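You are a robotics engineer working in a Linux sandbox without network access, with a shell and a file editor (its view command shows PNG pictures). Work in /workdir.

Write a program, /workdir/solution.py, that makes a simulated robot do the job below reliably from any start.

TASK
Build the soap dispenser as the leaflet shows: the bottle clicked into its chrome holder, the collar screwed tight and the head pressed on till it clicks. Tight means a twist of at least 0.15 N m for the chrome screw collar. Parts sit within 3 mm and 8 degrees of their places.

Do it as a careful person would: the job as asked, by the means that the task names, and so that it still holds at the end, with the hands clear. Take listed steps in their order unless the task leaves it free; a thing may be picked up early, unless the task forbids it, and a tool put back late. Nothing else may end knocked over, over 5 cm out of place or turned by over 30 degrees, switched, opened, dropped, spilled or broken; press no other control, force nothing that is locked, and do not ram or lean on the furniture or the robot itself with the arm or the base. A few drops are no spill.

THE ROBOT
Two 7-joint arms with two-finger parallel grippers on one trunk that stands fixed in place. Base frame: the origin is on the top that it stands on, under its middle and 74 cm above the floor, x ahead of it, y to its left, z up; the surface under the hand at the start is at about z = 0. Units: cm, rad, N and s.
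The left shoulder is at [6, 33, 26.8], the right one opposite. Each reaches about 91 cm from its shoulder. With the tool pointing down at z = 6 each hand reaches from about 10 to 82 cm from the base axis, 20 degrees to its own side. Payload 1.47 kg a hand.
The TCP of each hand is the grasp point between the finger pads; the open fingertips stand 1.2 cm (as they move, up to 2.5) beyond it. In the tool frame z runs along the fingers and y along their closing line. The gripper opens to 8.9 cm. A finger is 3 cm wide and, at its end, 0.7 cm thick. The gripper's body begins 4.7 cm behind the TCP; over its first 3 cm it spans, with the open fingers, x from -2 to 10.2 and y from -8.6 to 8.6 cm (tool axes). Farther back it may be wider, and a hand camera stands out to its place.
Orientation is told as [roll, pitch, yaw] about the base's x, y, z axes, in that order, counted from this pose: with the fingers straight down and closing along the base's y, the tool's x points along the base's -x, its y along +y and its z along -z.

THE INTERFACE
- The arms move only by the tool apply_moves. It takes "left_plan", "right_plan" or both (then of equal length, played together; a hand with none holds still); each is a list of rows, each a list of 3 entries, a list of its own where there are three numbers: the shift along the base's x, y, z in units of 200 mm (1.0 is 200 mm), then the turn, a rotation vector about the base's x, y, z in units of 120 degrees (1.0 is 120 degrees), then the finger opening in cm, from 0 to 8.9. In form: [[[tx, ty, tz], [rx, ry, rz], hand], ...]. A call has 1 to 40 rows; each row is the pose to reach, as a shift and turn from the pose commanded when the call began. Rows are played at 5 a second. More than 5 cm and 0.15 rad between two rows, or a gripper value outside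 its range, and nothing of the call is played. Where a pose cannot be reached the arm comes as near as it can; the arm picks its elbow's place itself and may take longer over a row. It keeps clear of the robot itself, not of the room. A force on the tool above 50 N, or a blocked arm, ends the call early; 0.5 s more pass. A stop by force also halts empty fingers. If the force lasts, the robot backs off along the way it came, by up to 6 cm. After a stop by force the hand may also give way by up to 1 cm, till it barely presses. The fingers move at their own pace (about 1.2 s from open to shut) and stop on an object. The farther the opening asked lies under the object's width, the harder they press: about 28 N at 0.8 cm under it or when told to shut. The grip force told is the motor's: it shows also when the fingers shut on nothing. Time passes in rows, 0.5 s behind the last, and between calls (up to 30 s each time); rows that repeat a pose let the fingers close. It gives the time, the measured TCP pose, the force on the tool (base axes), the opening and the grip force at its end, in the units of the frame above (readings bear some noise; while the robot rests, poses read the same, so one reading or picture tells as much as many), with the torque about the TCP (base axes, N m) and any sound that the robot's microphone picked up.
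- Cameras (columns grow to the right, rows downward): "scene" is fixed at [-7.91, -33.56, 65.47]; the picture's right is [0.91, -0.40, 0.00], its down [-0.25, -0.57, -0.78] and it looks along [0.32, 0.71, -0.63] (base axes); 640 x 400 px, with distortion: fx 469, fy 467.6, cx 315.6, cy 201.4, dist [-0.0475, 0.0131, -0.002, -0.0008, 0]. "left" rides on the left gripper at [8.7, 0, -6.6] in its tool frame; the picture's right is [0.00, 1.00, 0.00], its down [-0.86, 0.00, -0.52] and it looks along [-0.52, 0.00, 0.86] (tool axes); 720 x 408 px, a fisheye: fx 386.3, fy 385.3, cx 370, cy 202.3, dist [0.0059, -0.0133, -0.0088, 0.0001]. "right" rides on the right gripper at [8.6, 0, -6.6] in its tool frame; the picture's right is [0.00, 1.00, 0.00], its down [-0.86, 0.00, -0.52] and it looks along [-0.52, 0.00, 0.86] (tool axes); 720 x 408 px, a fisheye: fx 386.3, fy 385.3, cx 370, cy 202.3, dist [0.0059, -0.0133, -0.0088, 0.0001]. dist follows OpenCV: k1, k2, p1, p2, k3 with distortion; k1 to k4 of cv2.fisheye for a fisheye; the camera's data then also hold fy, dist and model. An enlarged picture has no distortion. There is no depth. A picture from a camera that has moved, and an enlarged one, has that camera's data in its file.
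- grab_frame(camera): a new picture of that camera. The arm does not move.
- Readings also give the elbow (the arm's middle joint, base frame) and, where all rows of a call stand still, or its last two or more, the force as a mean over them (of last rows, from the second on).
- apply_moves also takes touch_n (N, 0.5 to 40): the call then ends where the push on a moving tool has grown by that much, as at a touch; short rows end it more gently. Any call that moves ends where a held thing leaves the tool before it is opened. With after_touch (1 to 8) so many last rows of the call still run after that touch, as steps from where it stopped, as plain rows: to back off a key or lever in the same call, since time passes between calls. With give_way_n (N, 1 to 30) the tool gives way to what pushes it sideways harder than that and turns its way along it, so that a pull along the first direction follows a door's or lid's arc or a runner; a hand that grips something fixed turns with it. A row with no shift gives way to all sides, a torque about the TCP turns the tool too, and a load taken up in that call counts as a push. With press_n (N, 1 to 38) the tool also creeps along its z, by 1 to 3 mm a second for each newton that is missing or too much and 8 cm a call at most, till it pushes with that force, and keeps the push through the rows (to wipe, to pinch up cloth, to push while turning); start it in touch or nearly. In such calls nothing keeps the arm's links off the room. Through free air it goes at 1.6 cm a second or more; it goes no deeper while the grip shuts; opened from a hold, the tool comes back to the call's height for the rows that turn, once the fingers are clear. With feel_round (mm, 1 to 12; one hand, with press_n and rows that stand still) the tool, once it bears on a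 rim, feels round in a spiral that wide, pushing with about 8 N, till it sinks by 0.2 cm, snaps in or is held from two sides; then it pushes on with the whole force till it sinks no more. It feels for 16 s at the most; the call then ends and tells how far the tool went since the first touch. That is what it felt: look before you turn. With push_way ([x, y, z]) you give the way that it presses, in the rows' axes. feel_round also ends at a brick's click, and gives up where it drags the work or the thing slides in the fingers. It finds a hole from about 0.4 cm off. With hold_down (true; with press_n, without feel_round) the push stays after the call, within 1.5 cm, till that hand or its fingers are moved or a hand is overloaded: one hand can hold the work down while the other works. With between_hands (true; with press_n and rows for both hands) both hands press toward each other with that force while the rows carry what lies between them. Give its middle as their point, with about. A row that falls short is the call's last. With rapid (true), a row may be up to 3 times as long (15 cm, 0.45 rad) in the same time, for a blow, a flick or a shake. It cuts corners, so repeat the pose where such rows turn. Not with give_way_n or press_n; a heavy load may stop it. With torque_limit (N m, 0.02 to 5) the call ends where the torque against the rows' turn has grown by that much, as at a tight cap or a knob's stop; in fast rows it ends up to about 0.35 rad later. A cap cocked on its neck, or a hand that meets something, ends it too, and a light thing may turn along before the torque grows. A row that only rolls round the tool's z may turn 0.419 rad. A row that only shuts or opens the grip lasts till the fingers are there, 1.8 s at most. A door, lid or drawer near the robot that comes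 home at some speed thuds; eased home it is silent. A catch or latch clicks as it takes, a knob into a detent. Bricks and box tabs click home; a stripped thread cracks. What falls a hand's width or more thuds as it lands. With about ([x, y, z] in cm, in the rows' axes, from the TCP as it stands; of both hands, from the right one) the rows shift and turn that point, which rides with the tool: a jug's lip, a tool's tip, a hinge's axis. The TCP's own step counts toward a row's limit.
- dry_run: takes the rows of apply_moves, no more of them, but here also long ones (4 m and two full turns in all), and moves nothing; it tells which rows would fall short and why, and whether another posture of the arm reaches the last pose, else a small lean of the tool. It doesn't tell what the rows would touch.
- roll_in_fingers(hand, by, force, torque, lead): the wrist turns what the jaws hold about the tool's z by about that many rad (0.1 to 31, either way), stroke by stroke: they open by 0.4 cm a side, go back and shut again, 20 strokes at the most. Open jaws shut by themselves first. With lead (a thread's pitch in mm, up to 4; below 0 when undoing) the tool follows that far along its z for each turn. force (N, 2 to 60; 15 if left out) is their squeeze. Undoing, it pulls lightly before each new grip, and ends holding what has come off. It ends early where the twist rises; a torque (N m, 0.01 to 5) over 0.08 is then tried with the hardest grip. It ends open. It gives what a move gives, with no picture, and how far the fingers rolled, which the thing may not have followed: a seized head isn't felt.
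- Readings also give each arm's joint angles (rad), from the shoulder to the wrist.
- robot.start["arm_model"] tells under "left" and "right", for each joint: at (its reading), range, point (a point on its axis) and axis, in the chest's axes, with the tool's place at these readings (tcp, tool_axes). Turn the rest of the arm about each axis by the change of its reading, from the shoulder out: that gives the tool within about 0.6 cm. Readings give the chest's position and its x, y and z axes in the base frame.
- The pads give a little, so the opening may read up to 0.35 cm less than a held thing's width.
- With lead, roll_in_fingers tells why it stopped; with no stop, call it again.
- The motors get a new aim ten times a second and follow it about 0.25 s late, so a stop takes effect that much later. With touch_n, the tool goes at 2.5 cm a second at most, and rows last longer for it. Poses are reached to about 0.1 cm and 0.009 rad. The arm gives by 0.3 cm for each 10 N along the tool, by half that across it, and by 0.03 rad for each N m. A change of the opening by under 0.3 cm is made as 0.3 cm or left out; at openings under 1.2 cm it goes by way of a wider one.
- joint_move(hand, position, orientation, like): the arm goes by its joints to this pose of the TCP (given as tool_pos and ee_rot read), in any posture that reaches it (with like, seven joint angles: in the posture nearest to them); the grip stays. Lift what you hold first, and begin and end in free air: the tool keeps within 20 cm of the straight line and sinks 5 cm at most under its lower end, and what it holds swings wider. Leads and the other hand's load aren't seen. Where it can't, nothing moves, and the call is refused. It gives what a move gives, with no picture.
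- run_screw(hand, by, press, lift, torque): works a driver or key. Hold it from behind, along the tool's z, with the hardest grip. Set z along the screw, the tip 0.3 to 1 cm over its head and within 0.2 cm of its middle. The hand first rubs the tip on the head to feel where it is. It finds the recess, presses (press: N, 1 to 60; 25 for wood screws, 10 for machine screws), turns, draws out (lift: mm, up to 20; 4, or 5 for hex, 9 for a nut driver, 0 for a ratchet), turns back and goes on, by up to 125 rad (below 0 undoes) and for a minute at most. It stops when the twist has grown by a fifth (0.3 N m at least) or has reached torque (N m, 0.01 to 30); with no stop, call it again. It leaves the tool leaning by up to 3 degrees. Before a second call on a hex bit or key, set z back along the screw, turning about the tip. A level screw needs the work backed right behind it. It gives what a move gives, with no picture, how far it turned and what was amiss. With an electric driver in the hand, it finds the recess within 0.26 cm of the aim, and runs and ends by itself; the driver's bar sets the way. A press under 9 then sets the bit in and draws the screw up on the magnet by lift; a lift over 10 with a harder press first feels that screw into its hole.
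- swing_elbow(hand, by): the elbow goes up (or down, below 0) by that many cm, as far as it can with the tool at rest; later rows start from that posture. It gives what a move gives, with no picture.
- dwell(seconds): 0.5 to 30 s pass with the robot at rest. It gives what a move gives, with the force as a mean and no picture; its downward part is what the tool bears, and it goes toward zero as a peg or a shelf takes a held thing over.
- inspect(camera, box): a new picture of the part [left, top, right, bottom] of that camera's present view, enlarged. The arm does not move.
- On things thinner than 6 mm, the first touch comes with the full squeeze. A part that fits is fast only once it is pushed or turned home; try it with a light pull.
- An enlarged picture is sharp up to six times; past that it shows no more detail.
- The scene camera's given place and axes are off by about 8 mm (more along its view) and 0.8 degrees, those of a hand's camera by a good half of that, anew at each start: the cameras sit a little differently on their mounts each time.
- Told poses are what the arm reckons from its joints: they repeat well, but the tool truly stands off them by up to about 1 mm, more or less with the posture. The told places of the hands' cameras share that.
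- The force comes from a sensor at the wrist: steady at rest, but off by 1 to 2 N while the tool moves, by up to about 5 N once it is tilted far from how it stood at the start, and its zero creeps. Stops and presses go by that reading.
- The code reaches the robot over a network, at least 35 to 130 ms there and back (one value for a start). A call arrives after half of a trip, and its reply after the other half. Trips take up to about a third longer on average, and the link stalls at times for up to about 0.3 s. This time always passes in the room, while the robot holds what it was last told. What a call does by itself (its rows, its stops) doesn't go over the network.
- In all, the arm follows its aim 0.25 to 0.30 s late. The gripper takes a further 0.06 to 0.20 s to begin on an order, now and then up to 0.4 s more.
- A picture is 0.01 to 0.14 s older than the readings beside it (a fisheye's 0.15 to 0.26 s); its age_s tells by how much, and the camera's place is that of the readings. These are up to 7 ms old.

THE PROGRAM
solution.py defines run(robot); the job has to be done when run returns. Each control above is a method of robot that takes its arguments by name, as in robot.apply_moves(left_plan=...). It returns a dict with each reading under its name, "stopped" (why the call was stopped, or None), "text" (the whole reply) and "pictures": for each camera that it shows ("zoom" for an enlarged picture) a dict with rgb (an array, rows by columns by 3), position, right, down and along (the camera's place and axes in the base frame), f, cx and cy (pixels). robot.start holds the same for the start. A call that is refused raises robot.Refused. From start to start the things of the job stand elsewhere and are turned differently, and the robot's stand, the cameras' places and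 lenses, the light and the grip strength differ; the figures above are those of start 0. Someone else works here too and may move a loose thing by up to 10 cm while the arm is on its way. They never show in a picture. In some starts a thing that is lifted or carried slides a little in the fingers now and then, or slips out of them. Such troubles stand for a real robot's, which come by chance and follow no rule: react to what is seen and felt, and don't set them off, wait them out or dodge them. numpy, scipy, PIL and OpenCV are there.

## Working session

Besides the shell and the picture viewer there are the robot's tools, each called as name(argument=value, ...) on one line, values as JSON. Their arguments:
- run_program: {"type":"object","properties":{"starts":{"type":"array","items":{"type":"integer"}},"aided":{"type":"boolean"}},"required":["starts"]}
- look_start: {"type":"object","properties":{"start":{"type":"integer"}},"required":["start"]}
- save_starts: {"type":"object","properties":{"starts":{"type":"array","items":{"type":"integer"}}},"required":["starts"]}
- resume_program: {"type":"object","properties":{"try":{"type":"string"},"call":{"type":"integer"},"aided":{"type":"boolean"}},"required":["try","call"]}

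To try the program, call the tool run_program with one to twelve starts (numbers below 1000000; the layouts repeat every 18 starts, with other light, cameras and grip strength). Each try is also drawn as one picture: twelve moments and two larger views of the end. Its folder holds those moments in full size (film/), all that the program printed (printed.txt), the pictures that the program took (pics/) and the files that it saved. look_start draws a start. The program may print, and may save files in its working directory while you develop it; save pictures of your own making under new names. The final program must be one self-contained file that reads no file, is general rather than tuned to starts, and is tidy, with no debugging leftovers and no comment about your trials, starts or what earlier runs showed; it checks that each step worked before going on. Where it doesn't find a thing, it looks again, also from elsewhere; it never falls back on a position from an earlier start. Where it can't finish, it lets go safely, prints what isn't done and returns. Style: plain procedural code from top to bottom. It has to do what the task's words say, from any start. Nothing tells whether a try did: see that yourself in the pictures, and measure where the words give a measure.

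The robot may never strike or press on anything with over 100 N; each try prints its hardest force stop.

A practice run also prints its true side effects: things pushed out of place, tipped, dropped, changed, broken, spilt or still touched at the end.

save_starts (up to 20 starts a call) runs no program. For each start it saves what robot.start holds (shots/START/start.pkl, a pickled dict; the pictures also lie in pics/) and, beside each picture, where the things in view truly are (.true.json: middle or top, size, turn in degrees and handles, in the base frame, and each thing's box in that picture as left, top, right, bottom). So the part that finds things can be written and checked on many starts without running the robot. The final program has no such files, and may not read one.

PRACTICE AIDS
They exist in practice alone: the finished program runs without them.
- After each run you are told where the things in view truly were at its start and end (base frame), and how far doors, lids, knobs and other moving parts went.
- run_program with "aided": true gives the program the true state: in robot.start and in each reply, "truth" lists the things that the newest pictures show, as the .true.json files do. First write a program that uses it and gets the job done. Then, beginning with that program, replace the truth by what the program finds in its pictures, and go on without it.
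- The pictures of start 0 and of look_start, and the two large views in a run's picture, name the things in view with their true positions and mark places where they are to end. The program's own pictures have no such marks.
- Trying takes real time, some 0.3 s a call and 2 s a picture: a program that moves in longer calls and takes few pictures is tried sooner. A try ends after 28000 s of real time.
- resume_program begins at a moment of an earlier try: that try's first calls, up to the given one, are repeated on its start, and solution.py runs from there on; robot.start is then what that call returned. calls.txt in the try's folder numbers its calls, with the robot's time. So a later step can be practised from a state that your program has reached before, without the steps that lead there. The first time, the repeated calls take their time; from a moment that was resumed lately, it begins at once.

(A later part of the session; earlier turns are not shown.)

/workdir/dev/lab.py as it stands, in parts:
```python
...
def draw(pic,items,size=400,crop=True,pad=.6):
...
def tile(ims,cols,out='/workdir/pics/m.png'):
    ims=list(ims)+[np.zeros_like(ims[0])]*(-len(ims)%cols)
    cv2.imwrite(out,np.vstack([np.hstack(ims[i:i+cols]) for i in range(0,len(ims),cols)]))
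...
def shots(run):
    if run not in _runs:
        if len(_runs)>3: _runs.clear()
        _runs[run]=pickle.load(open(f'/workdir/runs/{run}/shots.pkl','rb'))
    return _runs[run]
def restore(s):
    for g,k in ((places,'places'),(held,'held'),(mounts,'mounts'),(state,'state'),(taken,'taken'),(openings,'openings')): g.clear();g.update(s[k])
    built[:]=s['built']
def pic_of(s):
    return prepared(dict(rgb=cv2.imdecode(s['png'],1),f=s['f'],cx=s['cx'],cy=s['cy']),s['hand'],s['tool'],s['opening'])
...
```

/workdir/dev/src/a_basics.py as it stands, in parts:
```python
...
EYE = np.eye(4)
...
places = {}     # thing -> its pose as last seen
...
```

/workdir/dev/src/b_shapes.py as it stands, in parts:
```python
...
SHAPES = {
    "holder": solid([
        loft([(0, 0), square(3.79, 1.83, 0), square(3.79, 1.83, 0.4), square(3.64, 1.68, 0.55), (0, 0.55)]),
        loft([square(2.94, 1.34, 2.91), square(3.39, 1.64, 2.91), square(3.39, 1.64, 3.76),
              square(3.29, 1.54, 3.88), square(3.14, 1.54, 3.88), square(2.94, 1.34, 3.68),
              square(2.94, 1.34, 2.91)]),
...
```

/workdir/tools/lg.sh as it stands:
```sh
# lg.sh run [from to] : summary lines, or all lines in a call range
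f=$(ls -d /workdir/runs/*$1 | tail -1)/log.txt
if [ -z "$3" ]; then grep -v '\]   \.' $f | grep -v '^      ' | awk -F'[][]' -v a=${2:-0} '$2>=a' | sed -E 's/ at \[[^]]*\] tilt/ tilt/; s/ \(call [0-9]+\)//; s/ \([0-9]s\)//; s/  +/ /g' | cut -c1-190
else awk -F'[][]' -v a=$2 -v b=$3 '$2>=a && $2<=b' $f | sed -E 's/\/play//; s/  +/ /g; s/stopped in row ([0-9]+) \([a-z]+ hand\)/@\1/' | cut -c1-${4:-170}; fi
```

run_program(starts=[141,142,143,144,145,146,147,148,149,150,151])

```text
start 141: the program ran to its end; ended at 950 s after 696 calls; force stops 0; side effects: none; picture: runs/052_start141/film.png
truly, at the start (base frame, cm): blue neck seal middle [30.5, -6.0, 0.5], turned -176.0 degrees; white pump chamber middle [49.7, -42.4, 1.0], turned -34.0 degrees; steel valve ball middle [27.6, -33.7, 2.5], turned -84.0 degrees; steel pump spring middle [15.8, -31.1, 1.3], turned -63.0 degrees; green pump piston middle [32.5, -35.9, 4.2], turned -84.0 degrees; frosted square bottle middle [14.6, -10.1, 2.9], turned -178.0 degrees; chrome screw collar middle [48.5, -11.2, 1.7], turned -8.0 degrees; chrome pump head middle [44.8, -25.7, 1.4], turned -121.0 degrees; pump parts board middle [30.8, -40.3, 4.4], turned -84.0 degrees; leaflet middle [64.0, -8.2, 13.3], turned -86.0 degrees; wash bag middle [48.4, -71.8, 6.3], turned 6.0 degrees; wash bag middle [48.5, 34.1, 6.3], turned -6.0 degrees
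truly, at the end (base frame, cm): blue neck seal middle [30.0, -19.0, 11.8], turned 164.0 degrees; white pump chamber middle [30.0, -19.0, 7.0], turned -136.0 degrees; steel valve ball middle [30.0, -19.0, 8.7], turned -33.0 degrees; steel pump spring middle [29.9, -19.0, 9.8], turned -62.0 degrees; green pump piston middle [30.0, -19.0, 14.0], turned -90.0 degrees; frosted square bottle middle [30.0, -19.0, 6.2], turned 86.0 degrees; chrome screw collar middle [30.0, -19.0, 12.0], turned -17.0 degrees; chrome pump head middle [28.3, -19.0, 17.7], turned -90.0 degrees; pump parts board middle [30.8, -40.3, 4.4], turned -84.0 degrees
The dispenser is built.

start 142: the program ran to its end; ended at 1267 s after 881 calls; force stops 0; side effects: none; picture: runs/052_start142/film.png
truly, at the start (base frame, cm): blue neck seal middle [29.7, 0.9, 0.5], turned 93.0 degrees; white pump chamber middle [22.3, 11.0, 1.0], turned -61.0 degrees; steel valve ball middle [17.4, -4.9, 2.5], turned -111.0 degrees; steel pump spring middle [35.9, -28.9, 1.3], turned 95.0 degrees; green pump piston middle [20.7, -9.2, 4.2], turned -111.0 degrees; frosted square bottle middle [17.6, 13.6, 2.9], turned 113.0 degrees; chrome screw collar middle [28.7, 31.0, 1.7], turned -38.0 degrees; chrome pump head middle [30.1, 10.2, 1.4], turned 170.0 degrees; leaflet middle [58.5, 1.0, 13.3], turned -89.0 degrees; pump parts board middle [17.2, -12.3, 4.4], turned -111.0 degrees
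truly, at the end (base frame, cm): blue neck seal middle [25.0, 6.0, 11.8], turned 90.0 degrees; white pump chamber middle [25.0, 6.0, 7.0], turned -136.0 degrees; steel valve ball middle [25.0, 6.0, 8.7], turned -72.0 degrees; steel pump spring middle [24.9, 6.0, 9.8], turned 150.0 degrees; green pump piston middle [25.0, 6.0, 14.0], turned -120.0 degrees; frosted square bottle middle [25.0, 6.0, 6.2], turned -4.0 degrees; chrome screw collar middle [25.0, 6.0, 12.0], turned -60.0 degrees; chrome pump head middle [23.3, 5.9, 17.7], turned -89.0 degrees; wash bag middle [43.4, -46.8, 6.3], turned 6.0 degrees; wash bag middle [43.5, 59.1, 6.3], turned -6.0 degrees
Mishap: the bottle has slipped out of the fingers
The dispenser is built.

start 143: the program ran to its end; ended at 913 s after 668 calls; force stops 0; side effects: none; picture: runs/052_start143/film.png
truly, at the start (base frame, cm): blue neck seal middle [44.2, 13.5, 0.5], turned 166.0 degrees; white pump chamber middle [17.3, -7.3, 1.0], turned 5.0 degrees; steel valve ball middle [39.0, 2.4, 2.5], turned -90.0 degrees; steel pump spring middle [17.8, 8.2, 1.3], turned -69.0 degrees; green pump piston middle [43.6, -0.4, 4.2], turned -90.0 degrees; frosted square bottle middle [21.6, 21.9, 2.9], turned 53.0 degrees; chrome screw collar middle [20.4, 32.8, 1.7], turned 158.0 degrees; chrome pump head middle [38.3, 20.2, 1.4], turned -113.0 degrees; pump parts board middle [41.3, -4.6, 4.4], turned -90.0 degrees; wash bag middle [48.5, 64.1, 6.3], turned -6.0 degrees; leaflet middle [62.1, 13.2, 13.3], turned -85.0 degrees; wash bag middle [48.4, -41.8, 6.3], turned 6.0 degrees
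truly, at the end (base frame, cm): blue neck seal middle [30.0, 11.0, 11.7], turned 146.0 degrees; steel valve ball middle [30.0, 10.9, 8.7], turned -98.0 degrees; steel pump spring middle [30.0, 11.0, 9.8], turned -98.0 degrees; green pump piston middle [30.0, 11.0, 14.0], turned -95.0 degrees; frosted square bottle middle [30.0, 11.0, 6.2], turned -4.0 degrees; chrome screw collar middle [30.0, 11.0, 12.0], turned 160.0 degrees; chrome pump head middle [28.3, 11.0, 17.7], turned -91.0 degrees; wash bag middle [48.4, -41.8, 6.3], turned 6.0 degrees
The dispenser is built.

start 144: the program ran to its end; ended at 1156 s after 890 calls; force stops 0; side effects: none; picture: runs/052_start144/film.png
truly, at the start (base frame, cm): blue neck seal middle [28.0, 31.1, 0.5], turned 54.0 degrees; white pump chamber middle [9.2, 17.7, 1.0], turned -171.0 degrees; steel valve ball middle [14.3, 2.6, 2.5], turned -77.0 degrees; steel pump spring middle [15.4, 9.9, 1.3], turned 132.0 degrees; green pump piston middle [19.4, 0.9, 4.2], turned -77.0 degrees; frosted square bottle middle [22.3, 41.1, 2.9], turned 3.0 degrees; chrome screw collar middle [33.1, 46.6, 1.7], turned 88.0 degrees; chrome pump head middle [29.2, 18.4, 1.4], turned -174.0 degrees; leaflet middle [48.9, 21.9, 13.3], turned -96.0 degrees; wash bag middle [38.5, 74.1, 6.3], turned -6.0 degrees; pump parts board middle [18.3, -3.6, 4.4], turned -77.0 degrees; wash bag middle [38.4, -31.8, 6.3], turned 6.0 degrees
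truly, at the end (base frame, cm): blue neck seal middle [20.0, 20.9, 11.8], turned -37.0 degrees; steel pump spring middle [19.9, 20.9, 9.8], turned 96.0 degrees; green pump piston middle [20.0, 20.9, 14.0], turned -138.0 degrees; frosted square bottle middle [20.0, 20.9, 6.2], turned -92.0 degrees; chrome screw collar middle [20.0, 20.9, 12.0], turned 9.0 degrees; chrome pump head middle [18.3, 20.9, 17.7], turned -90.0 degrees; wash bag middle [38.4, -31.8, 6.3], turned 6.0 degrees
The dispenser is built.

start 145: the program ran to its end; ended at 1258 s after 903 calls; force stops 0; side effects: none; picture: runs/052_start145/film.png
truly, at the start (base frame, cm): blue neck seal middle [41.7, 24.3, 0.5], turned -21.0 degrees; white pump chamber middle [31.0, 20.4, 2.6], turned -128.0 degrees; steel valve ball middle [15.4, 11.0, 2.5], turned -82.0 degrees; steel pump spring middle [23.5, 14.4, 0.8], turned 106.0 degrees; green pump piston middle [20.4, 8.9, 4.2], turned -82.0 degrees; frosted square bottle middle [39.2, 37.9, 2.9], turned -94.0 degrees; chrome screw collar middle [38.8, 15.5, 1.7], turned 153.0 degrees; chrome pump head middle [30.5, 6.9, 1.4], turned -51.0 degrees; leaflet middle [60.2, 15.4, 13.3], turned -95.0 degrees; pump parts board middle [18.8, 4.4, 4.4], turned -82.0 degrees; wash bag middle [48.5, 74.1, 6.3], turned -6.0 degrees; wash bag middle [48.4, -31.8, 6.3], turned 6.0 degrees
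truly, at the end (base frame, cm): blue neck seal middle [30.0, 21.0, 11.8], turned -40.0 degrees; white pump chamber middle [30.0, 21.0, 7.0], turned -13.0 degrees; steel valve ball middle [30.0, 21.0, 8.7], turned -79.0 degrees; steel pump spring middle [30.0, 20.9, 9.8], turned 166.0 degrees; green pump piston middle [30.0, 21.0, 14.0], turned -101.0 degrees; frosted square bottle middle [30.0, 21.0, 6.2], turned 86.0 degrees; chrome screw collar middle [30.0, 21.0, 12.0], turned 144.0 degrees; chrome pump head middle [28.3, 21.1, 17.7], turned -91.0 degrees
The dispenser is built.

start 146: the program ran to its end; ended at 1255 s after 947 calls; force stops 0; side effects: none; picture: runs/052_start146/film.png
truly, at the start (base frame, cm): blue neck seal middle [31.8, 38.0, 0.5], turned 35.0 degrees; white pump chamber middle [31.3, 16.8, 1.0], turned -66.0 degrees; steel valve ball middle [18.3, 3.8, 2.5], turned -110.0 degrees; steel pump spring middle [13.3, -11.2, 2.1], turned -146.0 degrees; green pump piston middle [21.6, -0.5, 4.2], turned -110.0 degrees; frosted square bottle middle [25.9, 56.6, 2.9], turned 61.0 degrees; chrome screw collar middle [4.7, 18.1, 1.7], turned 142.0 degrees; chrome pump head middle [13.7, 14.1, 1.4], turned -136.0 degrees; leaflet middle [50.6, 27.2, 13.3], turned -91.0 degrees; wash bag middle [38.5, 74.1, 6.3], turned -6.0 degrees; pump parts board middle [18.1, -3.6, 4.4], turned -110.0 degrees
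truly, at the end (base frame, cm): blue neck seal middle [20.0, 21.0, 11.7], turned -30.0 degrees; white pump chamber middle [20.1, 21.0, 7.0], turned -107.0 degrees; green pump piston middle [20.0, 21.0, 14.0], turned 178.0 degrees; frosted square bottle middle [20.0, 21.0, 6.2], turned -4.0 degrees; chrome screw collar middle [20.0, 21.0, 12.0], turned 166.0 degrees; chrome pump head middle [18.3, 21.0, 17.7], turned -92.0 degrees; wash bag middle [38.4, -31.8, 6.3], turned 6.0 degrees
Mishap: the hand has stopped short of the bottle
The dispenser is built.

start 147: the program ran to its end; ended at 1014 s after 741 calls; force stops 1, the hardest at 50 N; side effects: none; picture: runs/052_start147/film.png
truly, at the start (base frame, cm): blue neck seal middle [33.0, -8.4, 0.5], turned -1.0 degrees; white pump chamber middle [23.4, -11.7, 0.9], turned 47.0 degrees; steel valve ball middle [18.0, -37.7, 2.5], turned -62.0 degrees; steel pump spring middle [19.7, -2.8, 1.3], turned -49.0 degrees; green pump piston middle [23.3, -38.0, 4.2], turned -62.0 degrees; frosted square bottle middle [35.6, -21.8, 2.9], turned -60.0 degrees; chrome screw collar middle [29.8, 18.6, 1.7], turned 14.0 degrees; chrome pump head middle [28.4, -30.5, 1.4], turned -88.0 degrees; leaflet middle [55.0, -15.1, 13.3], turned -90.0 degrees; wash bag middle [38.4, -71.8, 6.3], turned 6.0 degrees; pump parts board middle [23.4, -42.8, 4.4], turned -62.0 degrees
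truly, at the end (base frame, cm): blue neck seal middle [19.9, -19.0, 11.8], turned -1.0 degrees; white pump chamber middle [19.9, -19.0, 7.0], turned -137.0 degrees; steel valve ball middle [19.9, -19.0, 8.7], turned 65.0 degrees; steel pump spring middle [19.9, -18.9, 9.8], turned -56.0 degrees; green pump piston middle [19.9, -18.9, 14.0], turned -34.0 degrees; frosted square bottle middle [19.9, -18.9, 6.2], turned 1.0 degrees; chrome screw collar middle [19.9, -18.9, 12.0], turned 9.0 degrees; chrome pump head middle [18.2, -18.9, 17.7], turned -90.0 degrees; wash bag middle [38.5, 34.1, 6.3], turned -6.0 degrees; pump parts board middle [23.4, -42.8, 4.4], turned -62.0 degrees
The dispenser is built.

start 148: the program ran to its end; ended at 1101 s after 839 calls; force stops 0; side effects: none; picture: runs/052_start148/film.png
truly, at the start (base frame, cm): blue neck seal middle [35.9, -28.2, 0.5], turned 27.0 degrees; white pump chamber middle [19.0, -30.0, 1.0], turned -124.0 degrees; steel valve ball middle [19.9, -41.4, 2.5], turned -100.0 degrees; steel pump spring middle [21.8, -14.9, 1.3], turned 75.0 degrees; green pump piston middle [23.9, -45.0, 4.2], turned -100.0 degrees; frosted square bottle middle [14.3, 1.9, 2.9], turned -70.0 degrees; chrome screw collar middle [15.2, -16.4, 1.7], turned 111.0 degrees; chrome pump head middle [38.6, -20.3, 1.4], turned -161.0 degrees; leaflet middle [55.3, -13.9, 13.3], turned -84.0 degrees; pump parts board middle [21.0, -48.7, 4.4], turned -100.0 degrees; wash bag middle [43.4, -76.8, 6.3], turned 6.0 degrees; wash bag middle [43.5, 29.1, 6.3], turned -6.0 degrees
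truly, at the end (base frame, cm): blue neck seal middle [25.0, -24.0, 11.8], turned 39.0 degrees; white pump chamber middle [25.0, -24.1, 7.0], turned -178.0 degrees; steel valve ball middle [25.0, -24.1, 8.7], turned -55.0 degrees; steel pump spring middle [25.0, -24.1, 9.8], turned -19.0 degrees; green pump piston middle [25.0, -24.0, 14.0], turned -77.0 degrees; frosted square bottle middle [25.0, -24.0, 6.2], turned 87.0 degrees; chrome screw collar middle [25.0, -24.0, 12.0], turned 106.0 degrees; chrome pump head middle [23.3, -24.0, 17.7], turned -91.0 degrees; pump parts board middle [21.1, -48.7, 4.4], turned -100.0 degrees
The dispenser is built.

start 149: the program ran to its end; ended at 1136 s after 862 calls; force stops 0; side effects: none; picture: runs/052_start149/film.png
truly, at the start (base frame, cm): blue neck seal middle [37.1, 13.6, 0.5], turned -9.0 degrees; white pump chamber middle [26.4, 3.2, 1.3], turned -42.0 degrees; steel valve ball middle [17.9, -1.1, 2.5], turned -94.0 degrees; steel pump spring middle [26.5, 11.0, 1.3], turned 81.0 degrees; green pump piston middle [22.3, -4.2, 4.2], turned -94.0 degrees; frosted square bottle middle [29.2, 21.5, 2.9], turned 145.0 degrees; chrome screw collar middle [20.7, 32.1, 1.7], turned 86.0 degrees; chrome pump head middle [7.7, -23.0, 1.4], turned 70.0 degrees; leaflet middle [53.3, 13.8, 13.3], turned -85.0 degrees; wash bag middle [38.5, 64.1, 6.3], turned -6.0 degrees; pump parts board middle [19.8, -8.2, 4.4], turned -94.0 degrees
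truly, at the end (base frame, cm): blue neck seal middle [20.0, 11.0, 11.8], turned -41.0 degrees; white pump chamber middle [20.0, 11.0, 7.0], turned -72.0 degrees; steel valve ball middle [20.0, 11.0, 8.7], turned -144.0 degrees; steel pump spring middle [20.0, 11.0, 9.8], turned 17.0 degrees; green pump piston middle [20.0, 11.0, 14.0], turned -80.0 degrees; frosted square bottle middle [20.0, 11.0, 6.2], turned -1.0 degrees; chrome screw collar middle [20.0, 11.0, 12.0], turned 102.0 degrees; chrome pump head middle [18.3, 11.0, 17.7], turned -90.0 degrees; wash bag middle [38.4, -41.8, 6.3], turned 6.0 degrees
Mishap: the head has slipped out of the fingers
The dispenser is built.

start 150: the program ran to its end; ended at 1136 s after 860 calls; force stops 0; side effects: none; picture: runs/052_start150/film.png
truly, at the start (base frame, cm): blue neck seal middle [28.2, -0.1, 0.5], turned -139.0 degrees; white pump chamber middle [41.0, -41.1, 1.0], turned -145.0 degrees; steel valve ball middle [17.4, -21.7, 2.5], turned -83.0 degrees; steel pump spring middle [27.0, -46.1, 1.3], turned 43.0 degrees; green pump piston middle [22.3, -24.0, 4.2], turned -83.0 degrees; frosted square bottle middle [12.4, 10.8, 2.9], turned -42.0 degrees; chrome screw collar middle [27.2, 8.2, 1.7], turned -31.0 degrees; chrome pump head middle [12.6, -2.3, 1.4], turned -66.0 degrees; leaflet middle [50.5, -1.6, 13.3], turned -90.0 degrees; wash bag middle [38.4, -61.8, 6.3], turned 6.0 degrees; pump parts board middle [20.6, -28.4, 4.4], turned -83.0 degrees
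truly, at the end (base frame, cm): blue neck seal middle [20.0, -9.0, 11.8], turned -158.0 degrees; white pump chamber middle [20.0, -8.9, 7.0], turned -115.0 degrees; green pump piston middle [20.0, -9.0, 14.0], turned -88.0 degrees; frosted square bottle middle [20.0, -9.0, 6.2], turned -4.0 degrees; chrome screw collar middle [20.0, -9.0, 12.0], turned -56.0 degrees; chrome pump head middle [18.3, -9.0, 17.7], turned -90.0 degrees; wash bag middle [38.5, 44.1, 6.3], turned -6.0 degrees; wash bag middle [38.4, -61.8, 6.3], turned 6.0 degrees
The dispenser is built.

start 151: the program ran to its end; ended at 950 s after 633 calls; force stops 0; side effects: none; picture: runs/052_start151/film.png
truly, at the start (base frame, cm): blue neck seal middle [38.4, 14.6, 0.5], turned -30.0 degrees; white pump chamber middle [23.8, 0.7, 1.0], turned 109.0 degrees; green pump piston middle [16.0, -6.7, 4.2], turned -50.0 degrees; frosted square bottle middle [31.4, 30.8, 2.9], turned -162.0 degrees; chrome screw collar middle [15.9, 22.0, 1.7], turned 84.0 degrees; chrome pump head middle [28.2, 16.6, 1.4], turned -13.0 degrees; leaflet middle [54.6, 10.8, 13.3], turned -93.0 degrees; wash bag middle [38.5, 64.1, 6.3], turned -6.0 degrees; pump parts board middle [17.0, -11.4, 4.4], turned -50.0 degrees; wash bag middle [38.4, -41.8, 6.3], turned 6.0 degrees
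truly, at the end (base frame, cm): blue neck seal middle [20.0, 11.0, 11.8], turned -45.0 degrees; white pump chamber middle [20.0, 11.0, 7.0], turned 118.0 degrees; steel pump spring middle [6.7, 4.7, 0.8], turned 20.0 degrees; green pump piston middle [15.9, -6.7, 4.2], turned -50.0 degrees; frosted square bottle middle [20.0, 11.0, 6.2], turned 0.0 degrees; chrome screw collar middle [15.9, 22.0, 1.7], turned 84.0 degrees; chrome pump head middle [28.2, 16.6, 1.4], turned -13.0 degrees; wash bag middle [38.4, -41.8, 6.3], turned 6.0 degrees
Mishap: the spring has slipped out of the fingers
Mishap: no hand can get at the spring
Mishap: no hand can get at the spring
Mishap: no hand can get at the spring
Mishap: no hand can get at the spring
Mishap: no hand can get at the spring
Mishap: no hand can get at the spring
Mishap: no hand can get at the spring
Mishap: no hand can get at the spring
Mishap: no hand can get at the spring
Not done: spring, piston, collar, head
```

```bash
cd /workdir; bash tools/lg.sh 052_start151 380 | head -70; grep -n "stopped\|force" runs/052_start147/log.txt | grep -v TOUCH | cut -c1-230
```

```text
[385] bore_shows ('chamber',) [0.4]
[403] press_on top 12.50 clicks 1 pops 0
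[403] build_in ===== chamber DONE t=574.8 real=1005 clicks 1 pops 0
[415] plan_grasp ball goalz 12.7 left pitch 0 width 1.1 merit 1.65 at [10.54 -7.37 4.58] way [0. 0. 8.]
[424] find_near score 0.43 ball tilt 0.0
[429] close_in ball True last score [0.43]
[431] note_load in tool [ 0.05 -0. 2.13] ball tilt 0.1
[434] measure_load scores [0.45] in tool [-0.04 -0. 2.22] ball tilt 0.3
[442] aim score [0.41] spot [19.99 11.09 0. ] chamber tilt 0.0
[443] measure_load scores [0.36] in tool [-0.09 -0. 2.25] ball tilt 0.2
[446] lower ball True bottom [19.95 11.06 12.7 ]
[458] bore_shows ('chamber', 'ball') [0.68]
[458] build_in ===== ball DONE t=640.3 real=1091 clicks 1 pops 0 (12s)
[475] plan_grasp spring goalz 11.8 right pitch -30 width 1.58 merit 1.25 at [7.87 4.51 3.78] way [1.04 1.79 7.73] (19s)
[484] find_near score 0.53 spring tilt 0.0
[489] close_in spring True last score [0.53]
[491] note_load in tool [ 1.08 -0.01 2.39] spring tilt 0.0
[493] PRINT Mishap: the spring has slipped out of the fingers
[517] survey 
[531] comb_table spring tilt 90.0
[534] plan_grasp spring goalz 11.8 NONE
[542] find_near score 0.43 spring tilt 90.0
[545] plan_grasp spring goalz 11.8 NONE
[545] plan_grasp spring goalz 0.0 NONE
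[545] plan_grasp spring goalz 0.8 NONE
[545] plan_grasp spring goalz 2.0 NONE
[545] PRINT Mishap: no hand can get at the spring
[545] plan_grasp spring goalz 11.8 NONE
[553] find_near score 0.43 spring tilt 90.0
[556] plan_grasp spring goalz 11.8 NONE
[556] plan_grasp spring goalz 0.0 NONE
[556] plan_grasp spring goalz 0.8 NONE
[556] plan_grasp spring goalz 2.0 NONE
[556] PRINT Mishap: no hand can get at the spring
[556] plan_grasp spring goalz 11.8 NONE
[564] find_near score 0.41 spring tilt 90.0
[567] plan_grasp spring goalz 11.8 NONE
[567] plan_grasp spring goalz 0.0 NONE
[567] plan_grasp spring goalz 0.8 NONE
[567] plan_grasp spring goalz 2.0 NONE
[567] PRINT Mishap: no hand can get at the spring
[567] plan_grasp spring goalz 11.8 NONE
[575] find_near score 0.37 spring tilt 90.0
[578] plan_grasp spring goalz 11.8 NONE
[578] plan_grasp spring goalz 0.0 NONE
[578] plan_grasp spring goalz 0.8 NONE
[578] plan_grasp spring goalz 2.0 NONE
[578] PRINT Mishap: no hand can get at the spring
[578] plan_grasp spring goalz 11.8 NONE
[586] find_near score 0.42 spring tilt 90.0
[589] plan_grasp spring goalz 11.8 NONE
[589] plan_grasp spring goalz 0.0 NONE
[589] plan_grasp spring goalz 0.8 NONE
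[589] plan_grasp spring goalz 2.0 NONE
[589] PRINT Mishap: no hand can get at the spring
[589] plan_grasp spring goalz 11.8 NONE
[597] find_near score 0.40 spring tilt 90.0
[600] plan_grasp spring goalz 11.8 NONE
[600] plan_grasp spring goalz 0.0 NONE
[600] plan_grasp spring goalz 0.8 NONE
[600] plan_grasp spring goalz 2.0 NONE
[600] PRINT Mishap: no hand can get at the spring
[600] plan_grasp spring goalz 11.8 NONE
[608] find_near score 0.41 spring tilt 90.0
[611] plan_grasp spring goalz 11.8 NONE
[611] plan_grasp spring goalz 0.0 NONE
[611] plan_grasp spring goalz 0.8 NONE
[611] plan_grasp spring goalz 2.0 NONE
[611] PRINT Mishap: no hand can get at the spring
[611] plan_grasp spring goalz 11.8 NONE
150:[209]   . press_on/press/play l [19.84, -18.9, 14.75] F [0.3, 0.2, 0.0] Mz 0.01 o 1.96 0.2  stopped in row 1 (left hand): the force on the tool passed its limit at 50  
465:[619]   . turn_on/roll/play l [19.81, -18.93, 13.7] F [-0.6, -1.4, -0.3] Mz -0.28 o 4.51 27.1 {'press_n': 4, 'torque_limit': 0.1} stopped in row 2 (left hand): the torque grew by the amount asked; the comm 
```

View /workdir/runs/052_start151/film.png

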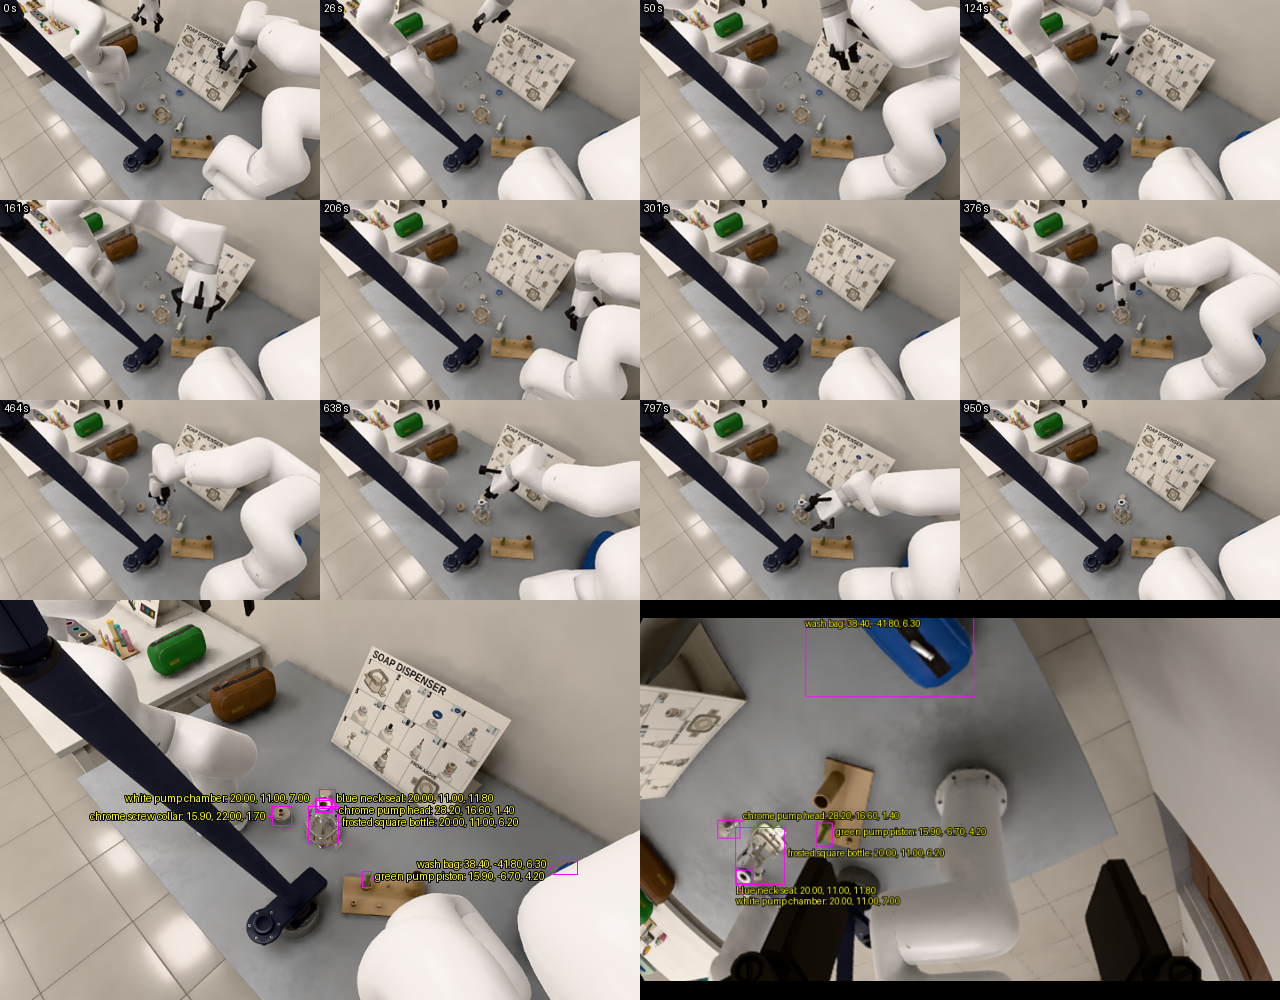

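```bash
cd /workdir && bash tools/lg.sh 052_start151 484 495 | grep -v '^ '; echo; bash tools/lg.sh 052_start147 192 213 | grep -v '^ '; echo; for r in 052_start142 052_start149; do n=$(grep "slipped" runs/$r/log.txt | head -1 | sed -E 's/^\[([0-9]+)\].*/\1/'); bash tools/lg.sh $r $((n-6)) $n | grep -v '^ '; echo; done; bash tools/lg.sh 052_start146 | head -14
```

```text
[484] find_near score 0.53 spring at [7.93 4.05 1.25] tilt 0.0 (1s)
[485] . glide/move r [9.19, 6.13, 11.53] F [-0.1, 0.2, 0.3] Mz 0.02 o 2.57 0.0 
[486] . close_in/move r [8.3, 4.78, 5.83] F [-0.1, -0.4, 0.1] Mz 0.01 o 2.57 0.0 {'touch_n': 5} 
[487] . close_in/move r [8.23, 4.49, 4.49] F [-0.1, -0.3, 0.1] Mz 0.01 o 2.57 0.0 {'touch_n': 5} 
[488] . close_in/move r [8.05, 4.28, 3.84] F [-0.1, -0.3, 0.3] Mz 0.01 o 2.57 0.1 {'touch_n': 5} 
[489] close_in spring True last score [0.53] (2s)
[490] . pick_up/grip r [8.1, 4.3, 3.79] F [-0.1, -0.3, 0.3] Mz 0.01 o 1.6 18.2 
[491] note_load in tool [ 1.08 -0.01 2.39] spring at [7.95 4.06 1.2 ] tilt 0.0 (0s)
[492] . pick_up/move r [8.6, 5.2, 7.74] F [-0.4, -0.3, 0.1] Mz 0.02 o 1.6 17.8 {'touch_n': 10} 
[493] . glide/move r [9.14, 6.08, 11.43] F [-0.2, -0.1, 0.0] Mz 0.01 o 1.12 0.0 @4: the held thing left the tool; the commanded 
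[493] PRINT Mishap: the spring has slipped out of the fingers
[495] . glide/move r [9.07, 6.15, 30.01] F [0.0, -0.1, 0.0] Mz 0.0 o 1.12 0.1 

[192] . go/grip l [19.98, -18.92, 19.16] F [0.0, 0.1, 0.1] Mz 0.01 o 1.96 0.1 
[195] . glide/move l [13.96, -14.91, 19.23] F [0.3, 0.4, -0.3] Mz -0.02 o 1.96 0.1 
[196] see_on_dispenser score [0.39 0.5 ] seal at [ 19.82 -19.08 12.07] tilt 1.1 (1s)
[197] . glide/move l [19.85, -19.12, 19.26] F [0.2, 0.2, 0.1] Mz 0.0 o 1.96 0.0 
[198] . come_down/move l [19.8, -19.04, 16.69] F [-0.2, 0.2, 0.2] Mz 0.01 o 1.96 0.0 {'touch_n': 4} 
[199] . come_down/move l [19.84, -19.06, 16.1] F [0.0, 0.1, 0.0] Mz -0.01 o 1.96 0.1 {'touch_n': 4} 
[200] . come_down/move l [19.86, -19.09, 15.77] F [-0.2, 0.1, 0.3] Mz 0.0 o 1.96 0.2 {'touch_n': 4} 
[201] . press_on/move l [19.84, -19.08, 15.19] F [0.0, 0.6, 0.9] Mz 0.01 o 1.96 0.3 {'touch_n': 3} @9: TOUCH as w 
[202] . press_on/press l [19.84, -19.09, 15.18] F [-0.5, 1.5, 3.5] Mz 0.02 o 1.96 0.6 
[203] . press_on/press l [19.84, -19.1, 15.18] F [-1.1, 3.7, 7.0] Mz 0.01 o 1.96 0.7 
[204] . press_on/press l [19.84, -19.08, 15.17] F [-0.2, 1.3, 8.4] Mz 0.0 o 1.96 1.0 
[205] . press_on/press l [19.84, -19.07, 15.16] F [-0.8, 3.2, 11.7] Mz 0.0 o 1.96 0.4 
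[206] . press_on/press l [19.82, -19.05, 15.15] F [0.6, 1.7, 13.5] Mz 0.0 o 2.0 0.9 
[207] . press_on/press l [19.83, -19.04, 15.14] F [0.0, 1.0, 14.6] Mz 0.01 o 2.0 0.9 
[208] . press_on/press l [19.84, -19.0, 15.09] F [0.6, 1.0, 17.3] Mz 0.02 o 2.05 1.8 
[209] . press_on/press l [19.84, -18.9, 14.75] F [0.3, 0.2, 0.0] Mz 0.01 o 1.96 0.2 @1: the force on the tool passed its limit at 50 
[210] . glide/move l [19.78, -19.13, 19.22] F [0.0, 0.5, -0.1] Mz 0.0 o 1.96 0.1 
[210] press_on top 12.21 clicks 1 pops 0 (0s)
[210] build_in ===== seal DONE t=283.7 real=516 clicks 1 pops 0 (7s)
[212] . glide/move l [16.75, -7.56, 41.97] F [0.0, 0.6, -0.4] Mz 0.01 o 1.96 0.0 
[213] . park/travel/swing l [25.9, 44.98, 44.99] F [0.1, 0.2, -0.2] Mz -0.01 o 1.96 0.1 

[76] . close_in/move r [13.77, 11.98, 6.42] F [-0.3, 0.3, 0.4] Mz 0.0 o 6.8 0.0 {'touch_n': 5} 
[77] . close_in/move r [13.77, 12.03, 4.95] F [-0.1, 0.1, 0.3] Mz 0.0 o 6.8 0.1 {'touch_n': 5} 
[78] . close_in/move r [13.8, 11.93, 4.25] F [-0.2, 0.1, 0.4] Mz 0.0 o 6.8 0.1 {'touch_n': 5} 
[79] close_in bottle True last score [0.31] (3s)
[80] . pick_up/grip r [13.79, 11.94, 4.27] F [-0.4, 0.0, 1.3] Mz -0.01 o 5.81 28.0 
[81] note_load in tool [ 4.12 -0.03 1.36] bottle at [17.56 13.59 2.9 ] tilt 90.0 (0s)
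[82] . pick_up/move r [13.76, 11.99, 8.33] F [-0.1, 0.1, 0.6] Mz 0.0 o 4.95 0.1 {'touch_n': 10} @10: the held thing left the tool; the commanded 
[82] PRINT Mishap: the bottle has slipped out of the fingers

[719] . close_in/move r [5.97, -21.3, 6.28] F [1.0, 0.5, 0.4] Mz -0.08 o 4.12 0.1 {'touch_n': 5} 
[720] . close_in/move r [5.85, -21.17, 4.86] F [1.1, 0.7, -0.1] Mz -0.1 o 4.12 0.1 {'touch_n': 5} 
[721] . close_in/move r [5.96, -21.29, 4.14] F [1.0, 0.2, -0.1] Mz -0.07 o 4.12 0.2 {'touch_n': 5} 
[722] close_in head True last score [0.47] (3s)
[723] . pick_up/grip r [5.95, -21.29, 4.15] F [1.1, 0.6, 0.5] Mz -0.09 o 3.09 28.4 
[724] note_load in tool [ 0.34 -0. 2.96] head at [ 7.66 -23.01 1.41] tilt 0.1 (0s)
[725] . pick_up/move r [5.94, -21.32, 7.36] F [1.2, 0.3, -0.3] Mz -0.09 o 1.51 0.1 {'touch_n': 10} @9: the held thing left the tool; the commanded 
[725] PRINT Mishap: the head has slipped out of the fingers

[19] fit_mount left 0.58
[35] fit_mount right 0.54
[35] survey 
[49] plan_grasp chamber goalz 6.2 right pitch 80 width 2.22 merit 1.11 at [28.41 15.44 2.92] way [0. 0. 8.]
[66] plan_grasp head goalz 16.9 right pitch -10 width 3.12 merit 1.94 at [15. 12.68 3.87] way [0. 0. 8.] (35s)
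[80] plan_grasp bottle goalz 0.6 NONE
[88] find_near score 0.33 bottle tilt 90.0
[103] plan_grasp bottle goalz 0.6 NONE
[112] plan_grasp bottle goalz 2.9 left pitch 90 width 5.8 merit 2.19 at [25.7 53.09 3.56] way [0. 0. 8.]
[120] find_near score 0.36 bottle tilt 90.0
[125] close_in bottle True last score [0.36]
[127] note_load in tool [3.86 0.01 0.68] bottle tilt 90.0
[130] measure_load scores [0.43] in tool [3.86 0.01 0.68] bottle tilt 90.0
[135] measure_load scores [0.34] in tool [3.86 0.01 0.68] bottle tilt 89.8
```

```bash
cd /workdir && python - <<'EOF'
exec(open('/workdir/dev/lab.py').read())
run='052_start151';ims=[]
for s in shots(run):
    if 476<=s['n']<=543 and 'survey' not in s['who']:
        restore(s);p=pic_of(s)
        items=[(SHAPES['stand'],EYE)]+([(SHAPES['spring'],places['spring'])] if 'spring' in places else [])
        im=draw(p,items,480,False);cv2.putText(im,str(s['n']),(5,20),0,.7,(0,255,0),2);ims.append(im)
tile(ims,4)
EOF
```

```text
(no output)
```

View /workdir/pics/m.png

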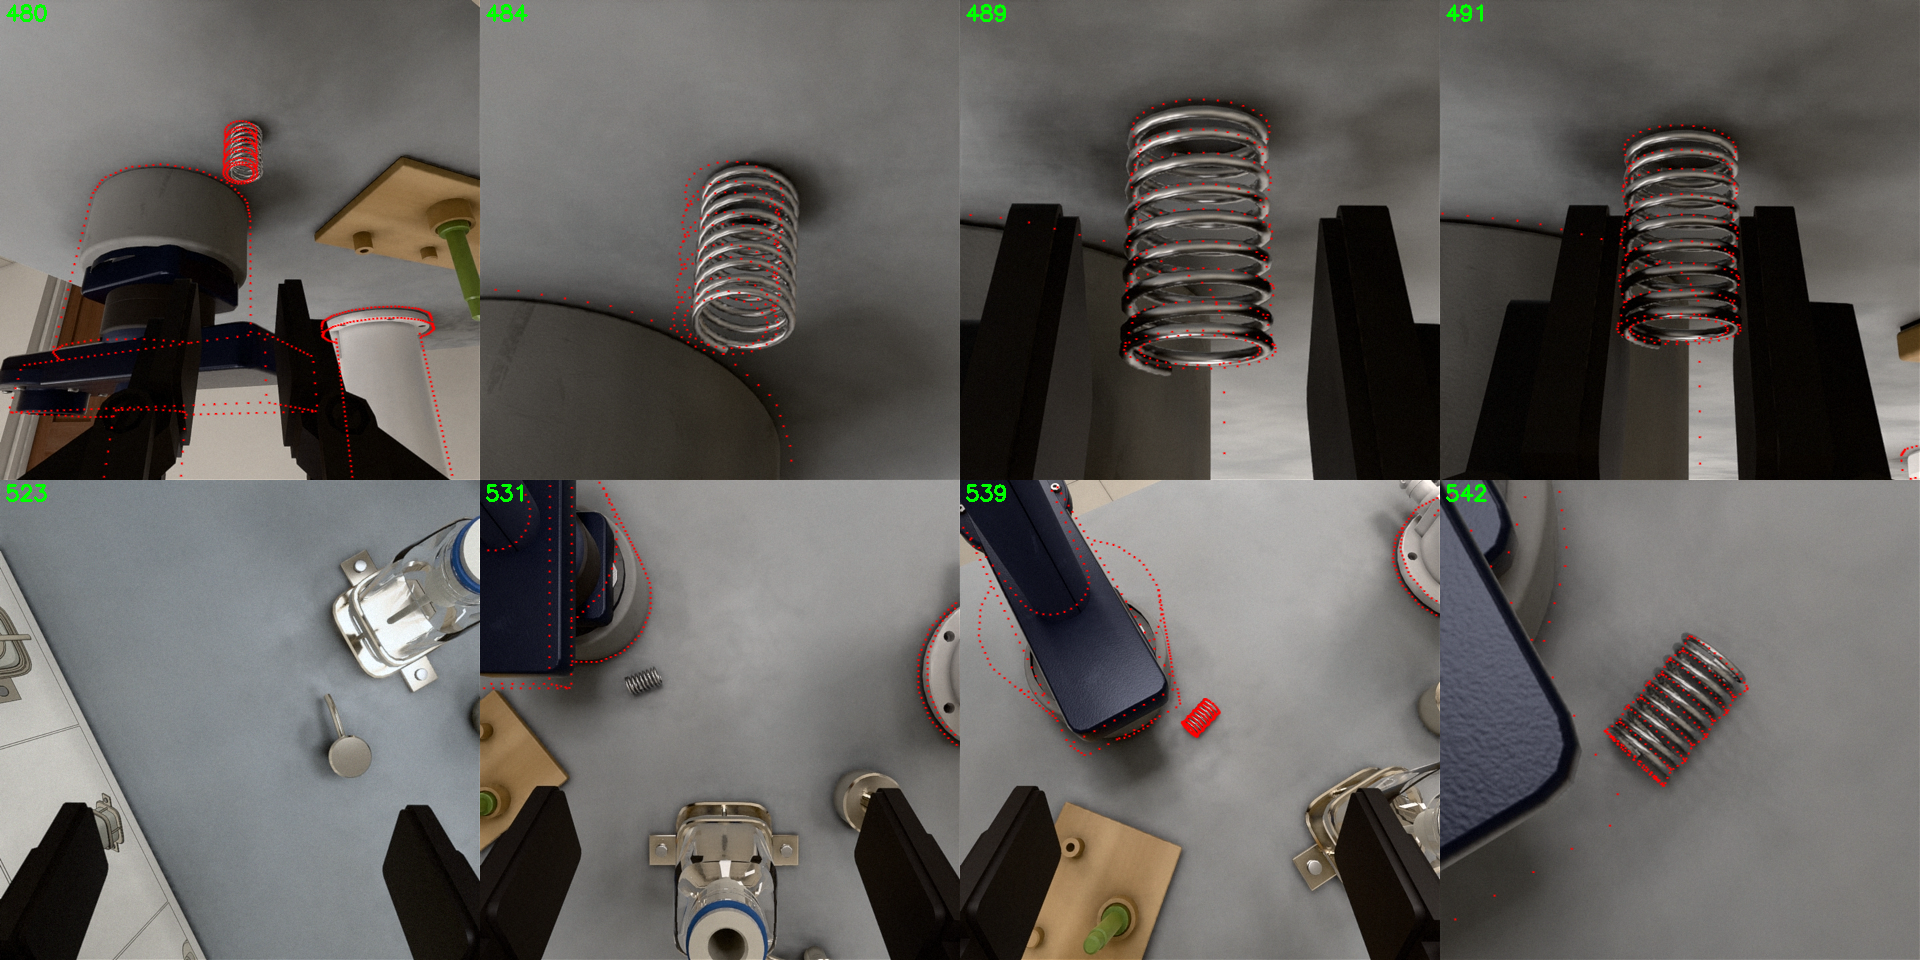

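```bash
cd /workdir && cat dev/flip.py; sed -n 1,8p runs/052_start151/calls.txt | cut -c1-200; sed -n 525,548p runs/052_start151/calls.txt | cut -c1-140; wc -l runs/052_start151/calls.txt
```

```text
# ---- practice only: lays the seal on its back, then has it fetched
_flips = dict(n=0, laid=False)
def build_in(name):
    find_missing("seal")
    if not _flips["laid"]:
        usual, SET_DOWN["seal"] = SET_DOWN["seal"], (105,)
        try:
            print("LAID", set_aside("seal"))
        finally:
            SET_DOWN["seal"] = usual
        _flips["laid"] = True
        study("seal")
        print("TILT", np.degrees(tilt(places["seal"])).round())
    fetch("seal")
    print("FETCHED")
    set_down()
    _flips["laid"] = False
    _flips["n"] += 1
    if _flips["n"] == 2:
        state["mishaps"] = 10
1 6.0 s apply_moves
2 13.0 s apply_moves
3 16.7 s joint_move
4 20.5 s joint_move
5 20.6 s dry_run
6 23.6 s joint_move
7 23.6 s inspect
8 23.9 s dry_run
525 748.3 s apply_moves
526 751.4 s joint_move
527 751.5 s dry_run
528 754.9 s joint_move
529 755.0 s dry_run
530 760.0 s apply_moves
531 760.1 s inspect
532 761.1 s dry_run
533 762.5 s apply_moves
534 765.7 s joint_move
535 766.3 s dry_run
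536 769.7 s joint_move
537 769.8 s dry_run
538 775.7 s apply_moves
539 775.8 s inspect
540 776.0 s dry_run
541 777.4 s apply_moves
542 777.5 s inspect
543 778.8 s dry_run
544 780.4 s apply_moves
545 783.6 s joint_move
546 787.1 s dry_run
547 790.6 s joint_move
548 790.7 s dry_run
633 runs/052_start151/calls.txt
```

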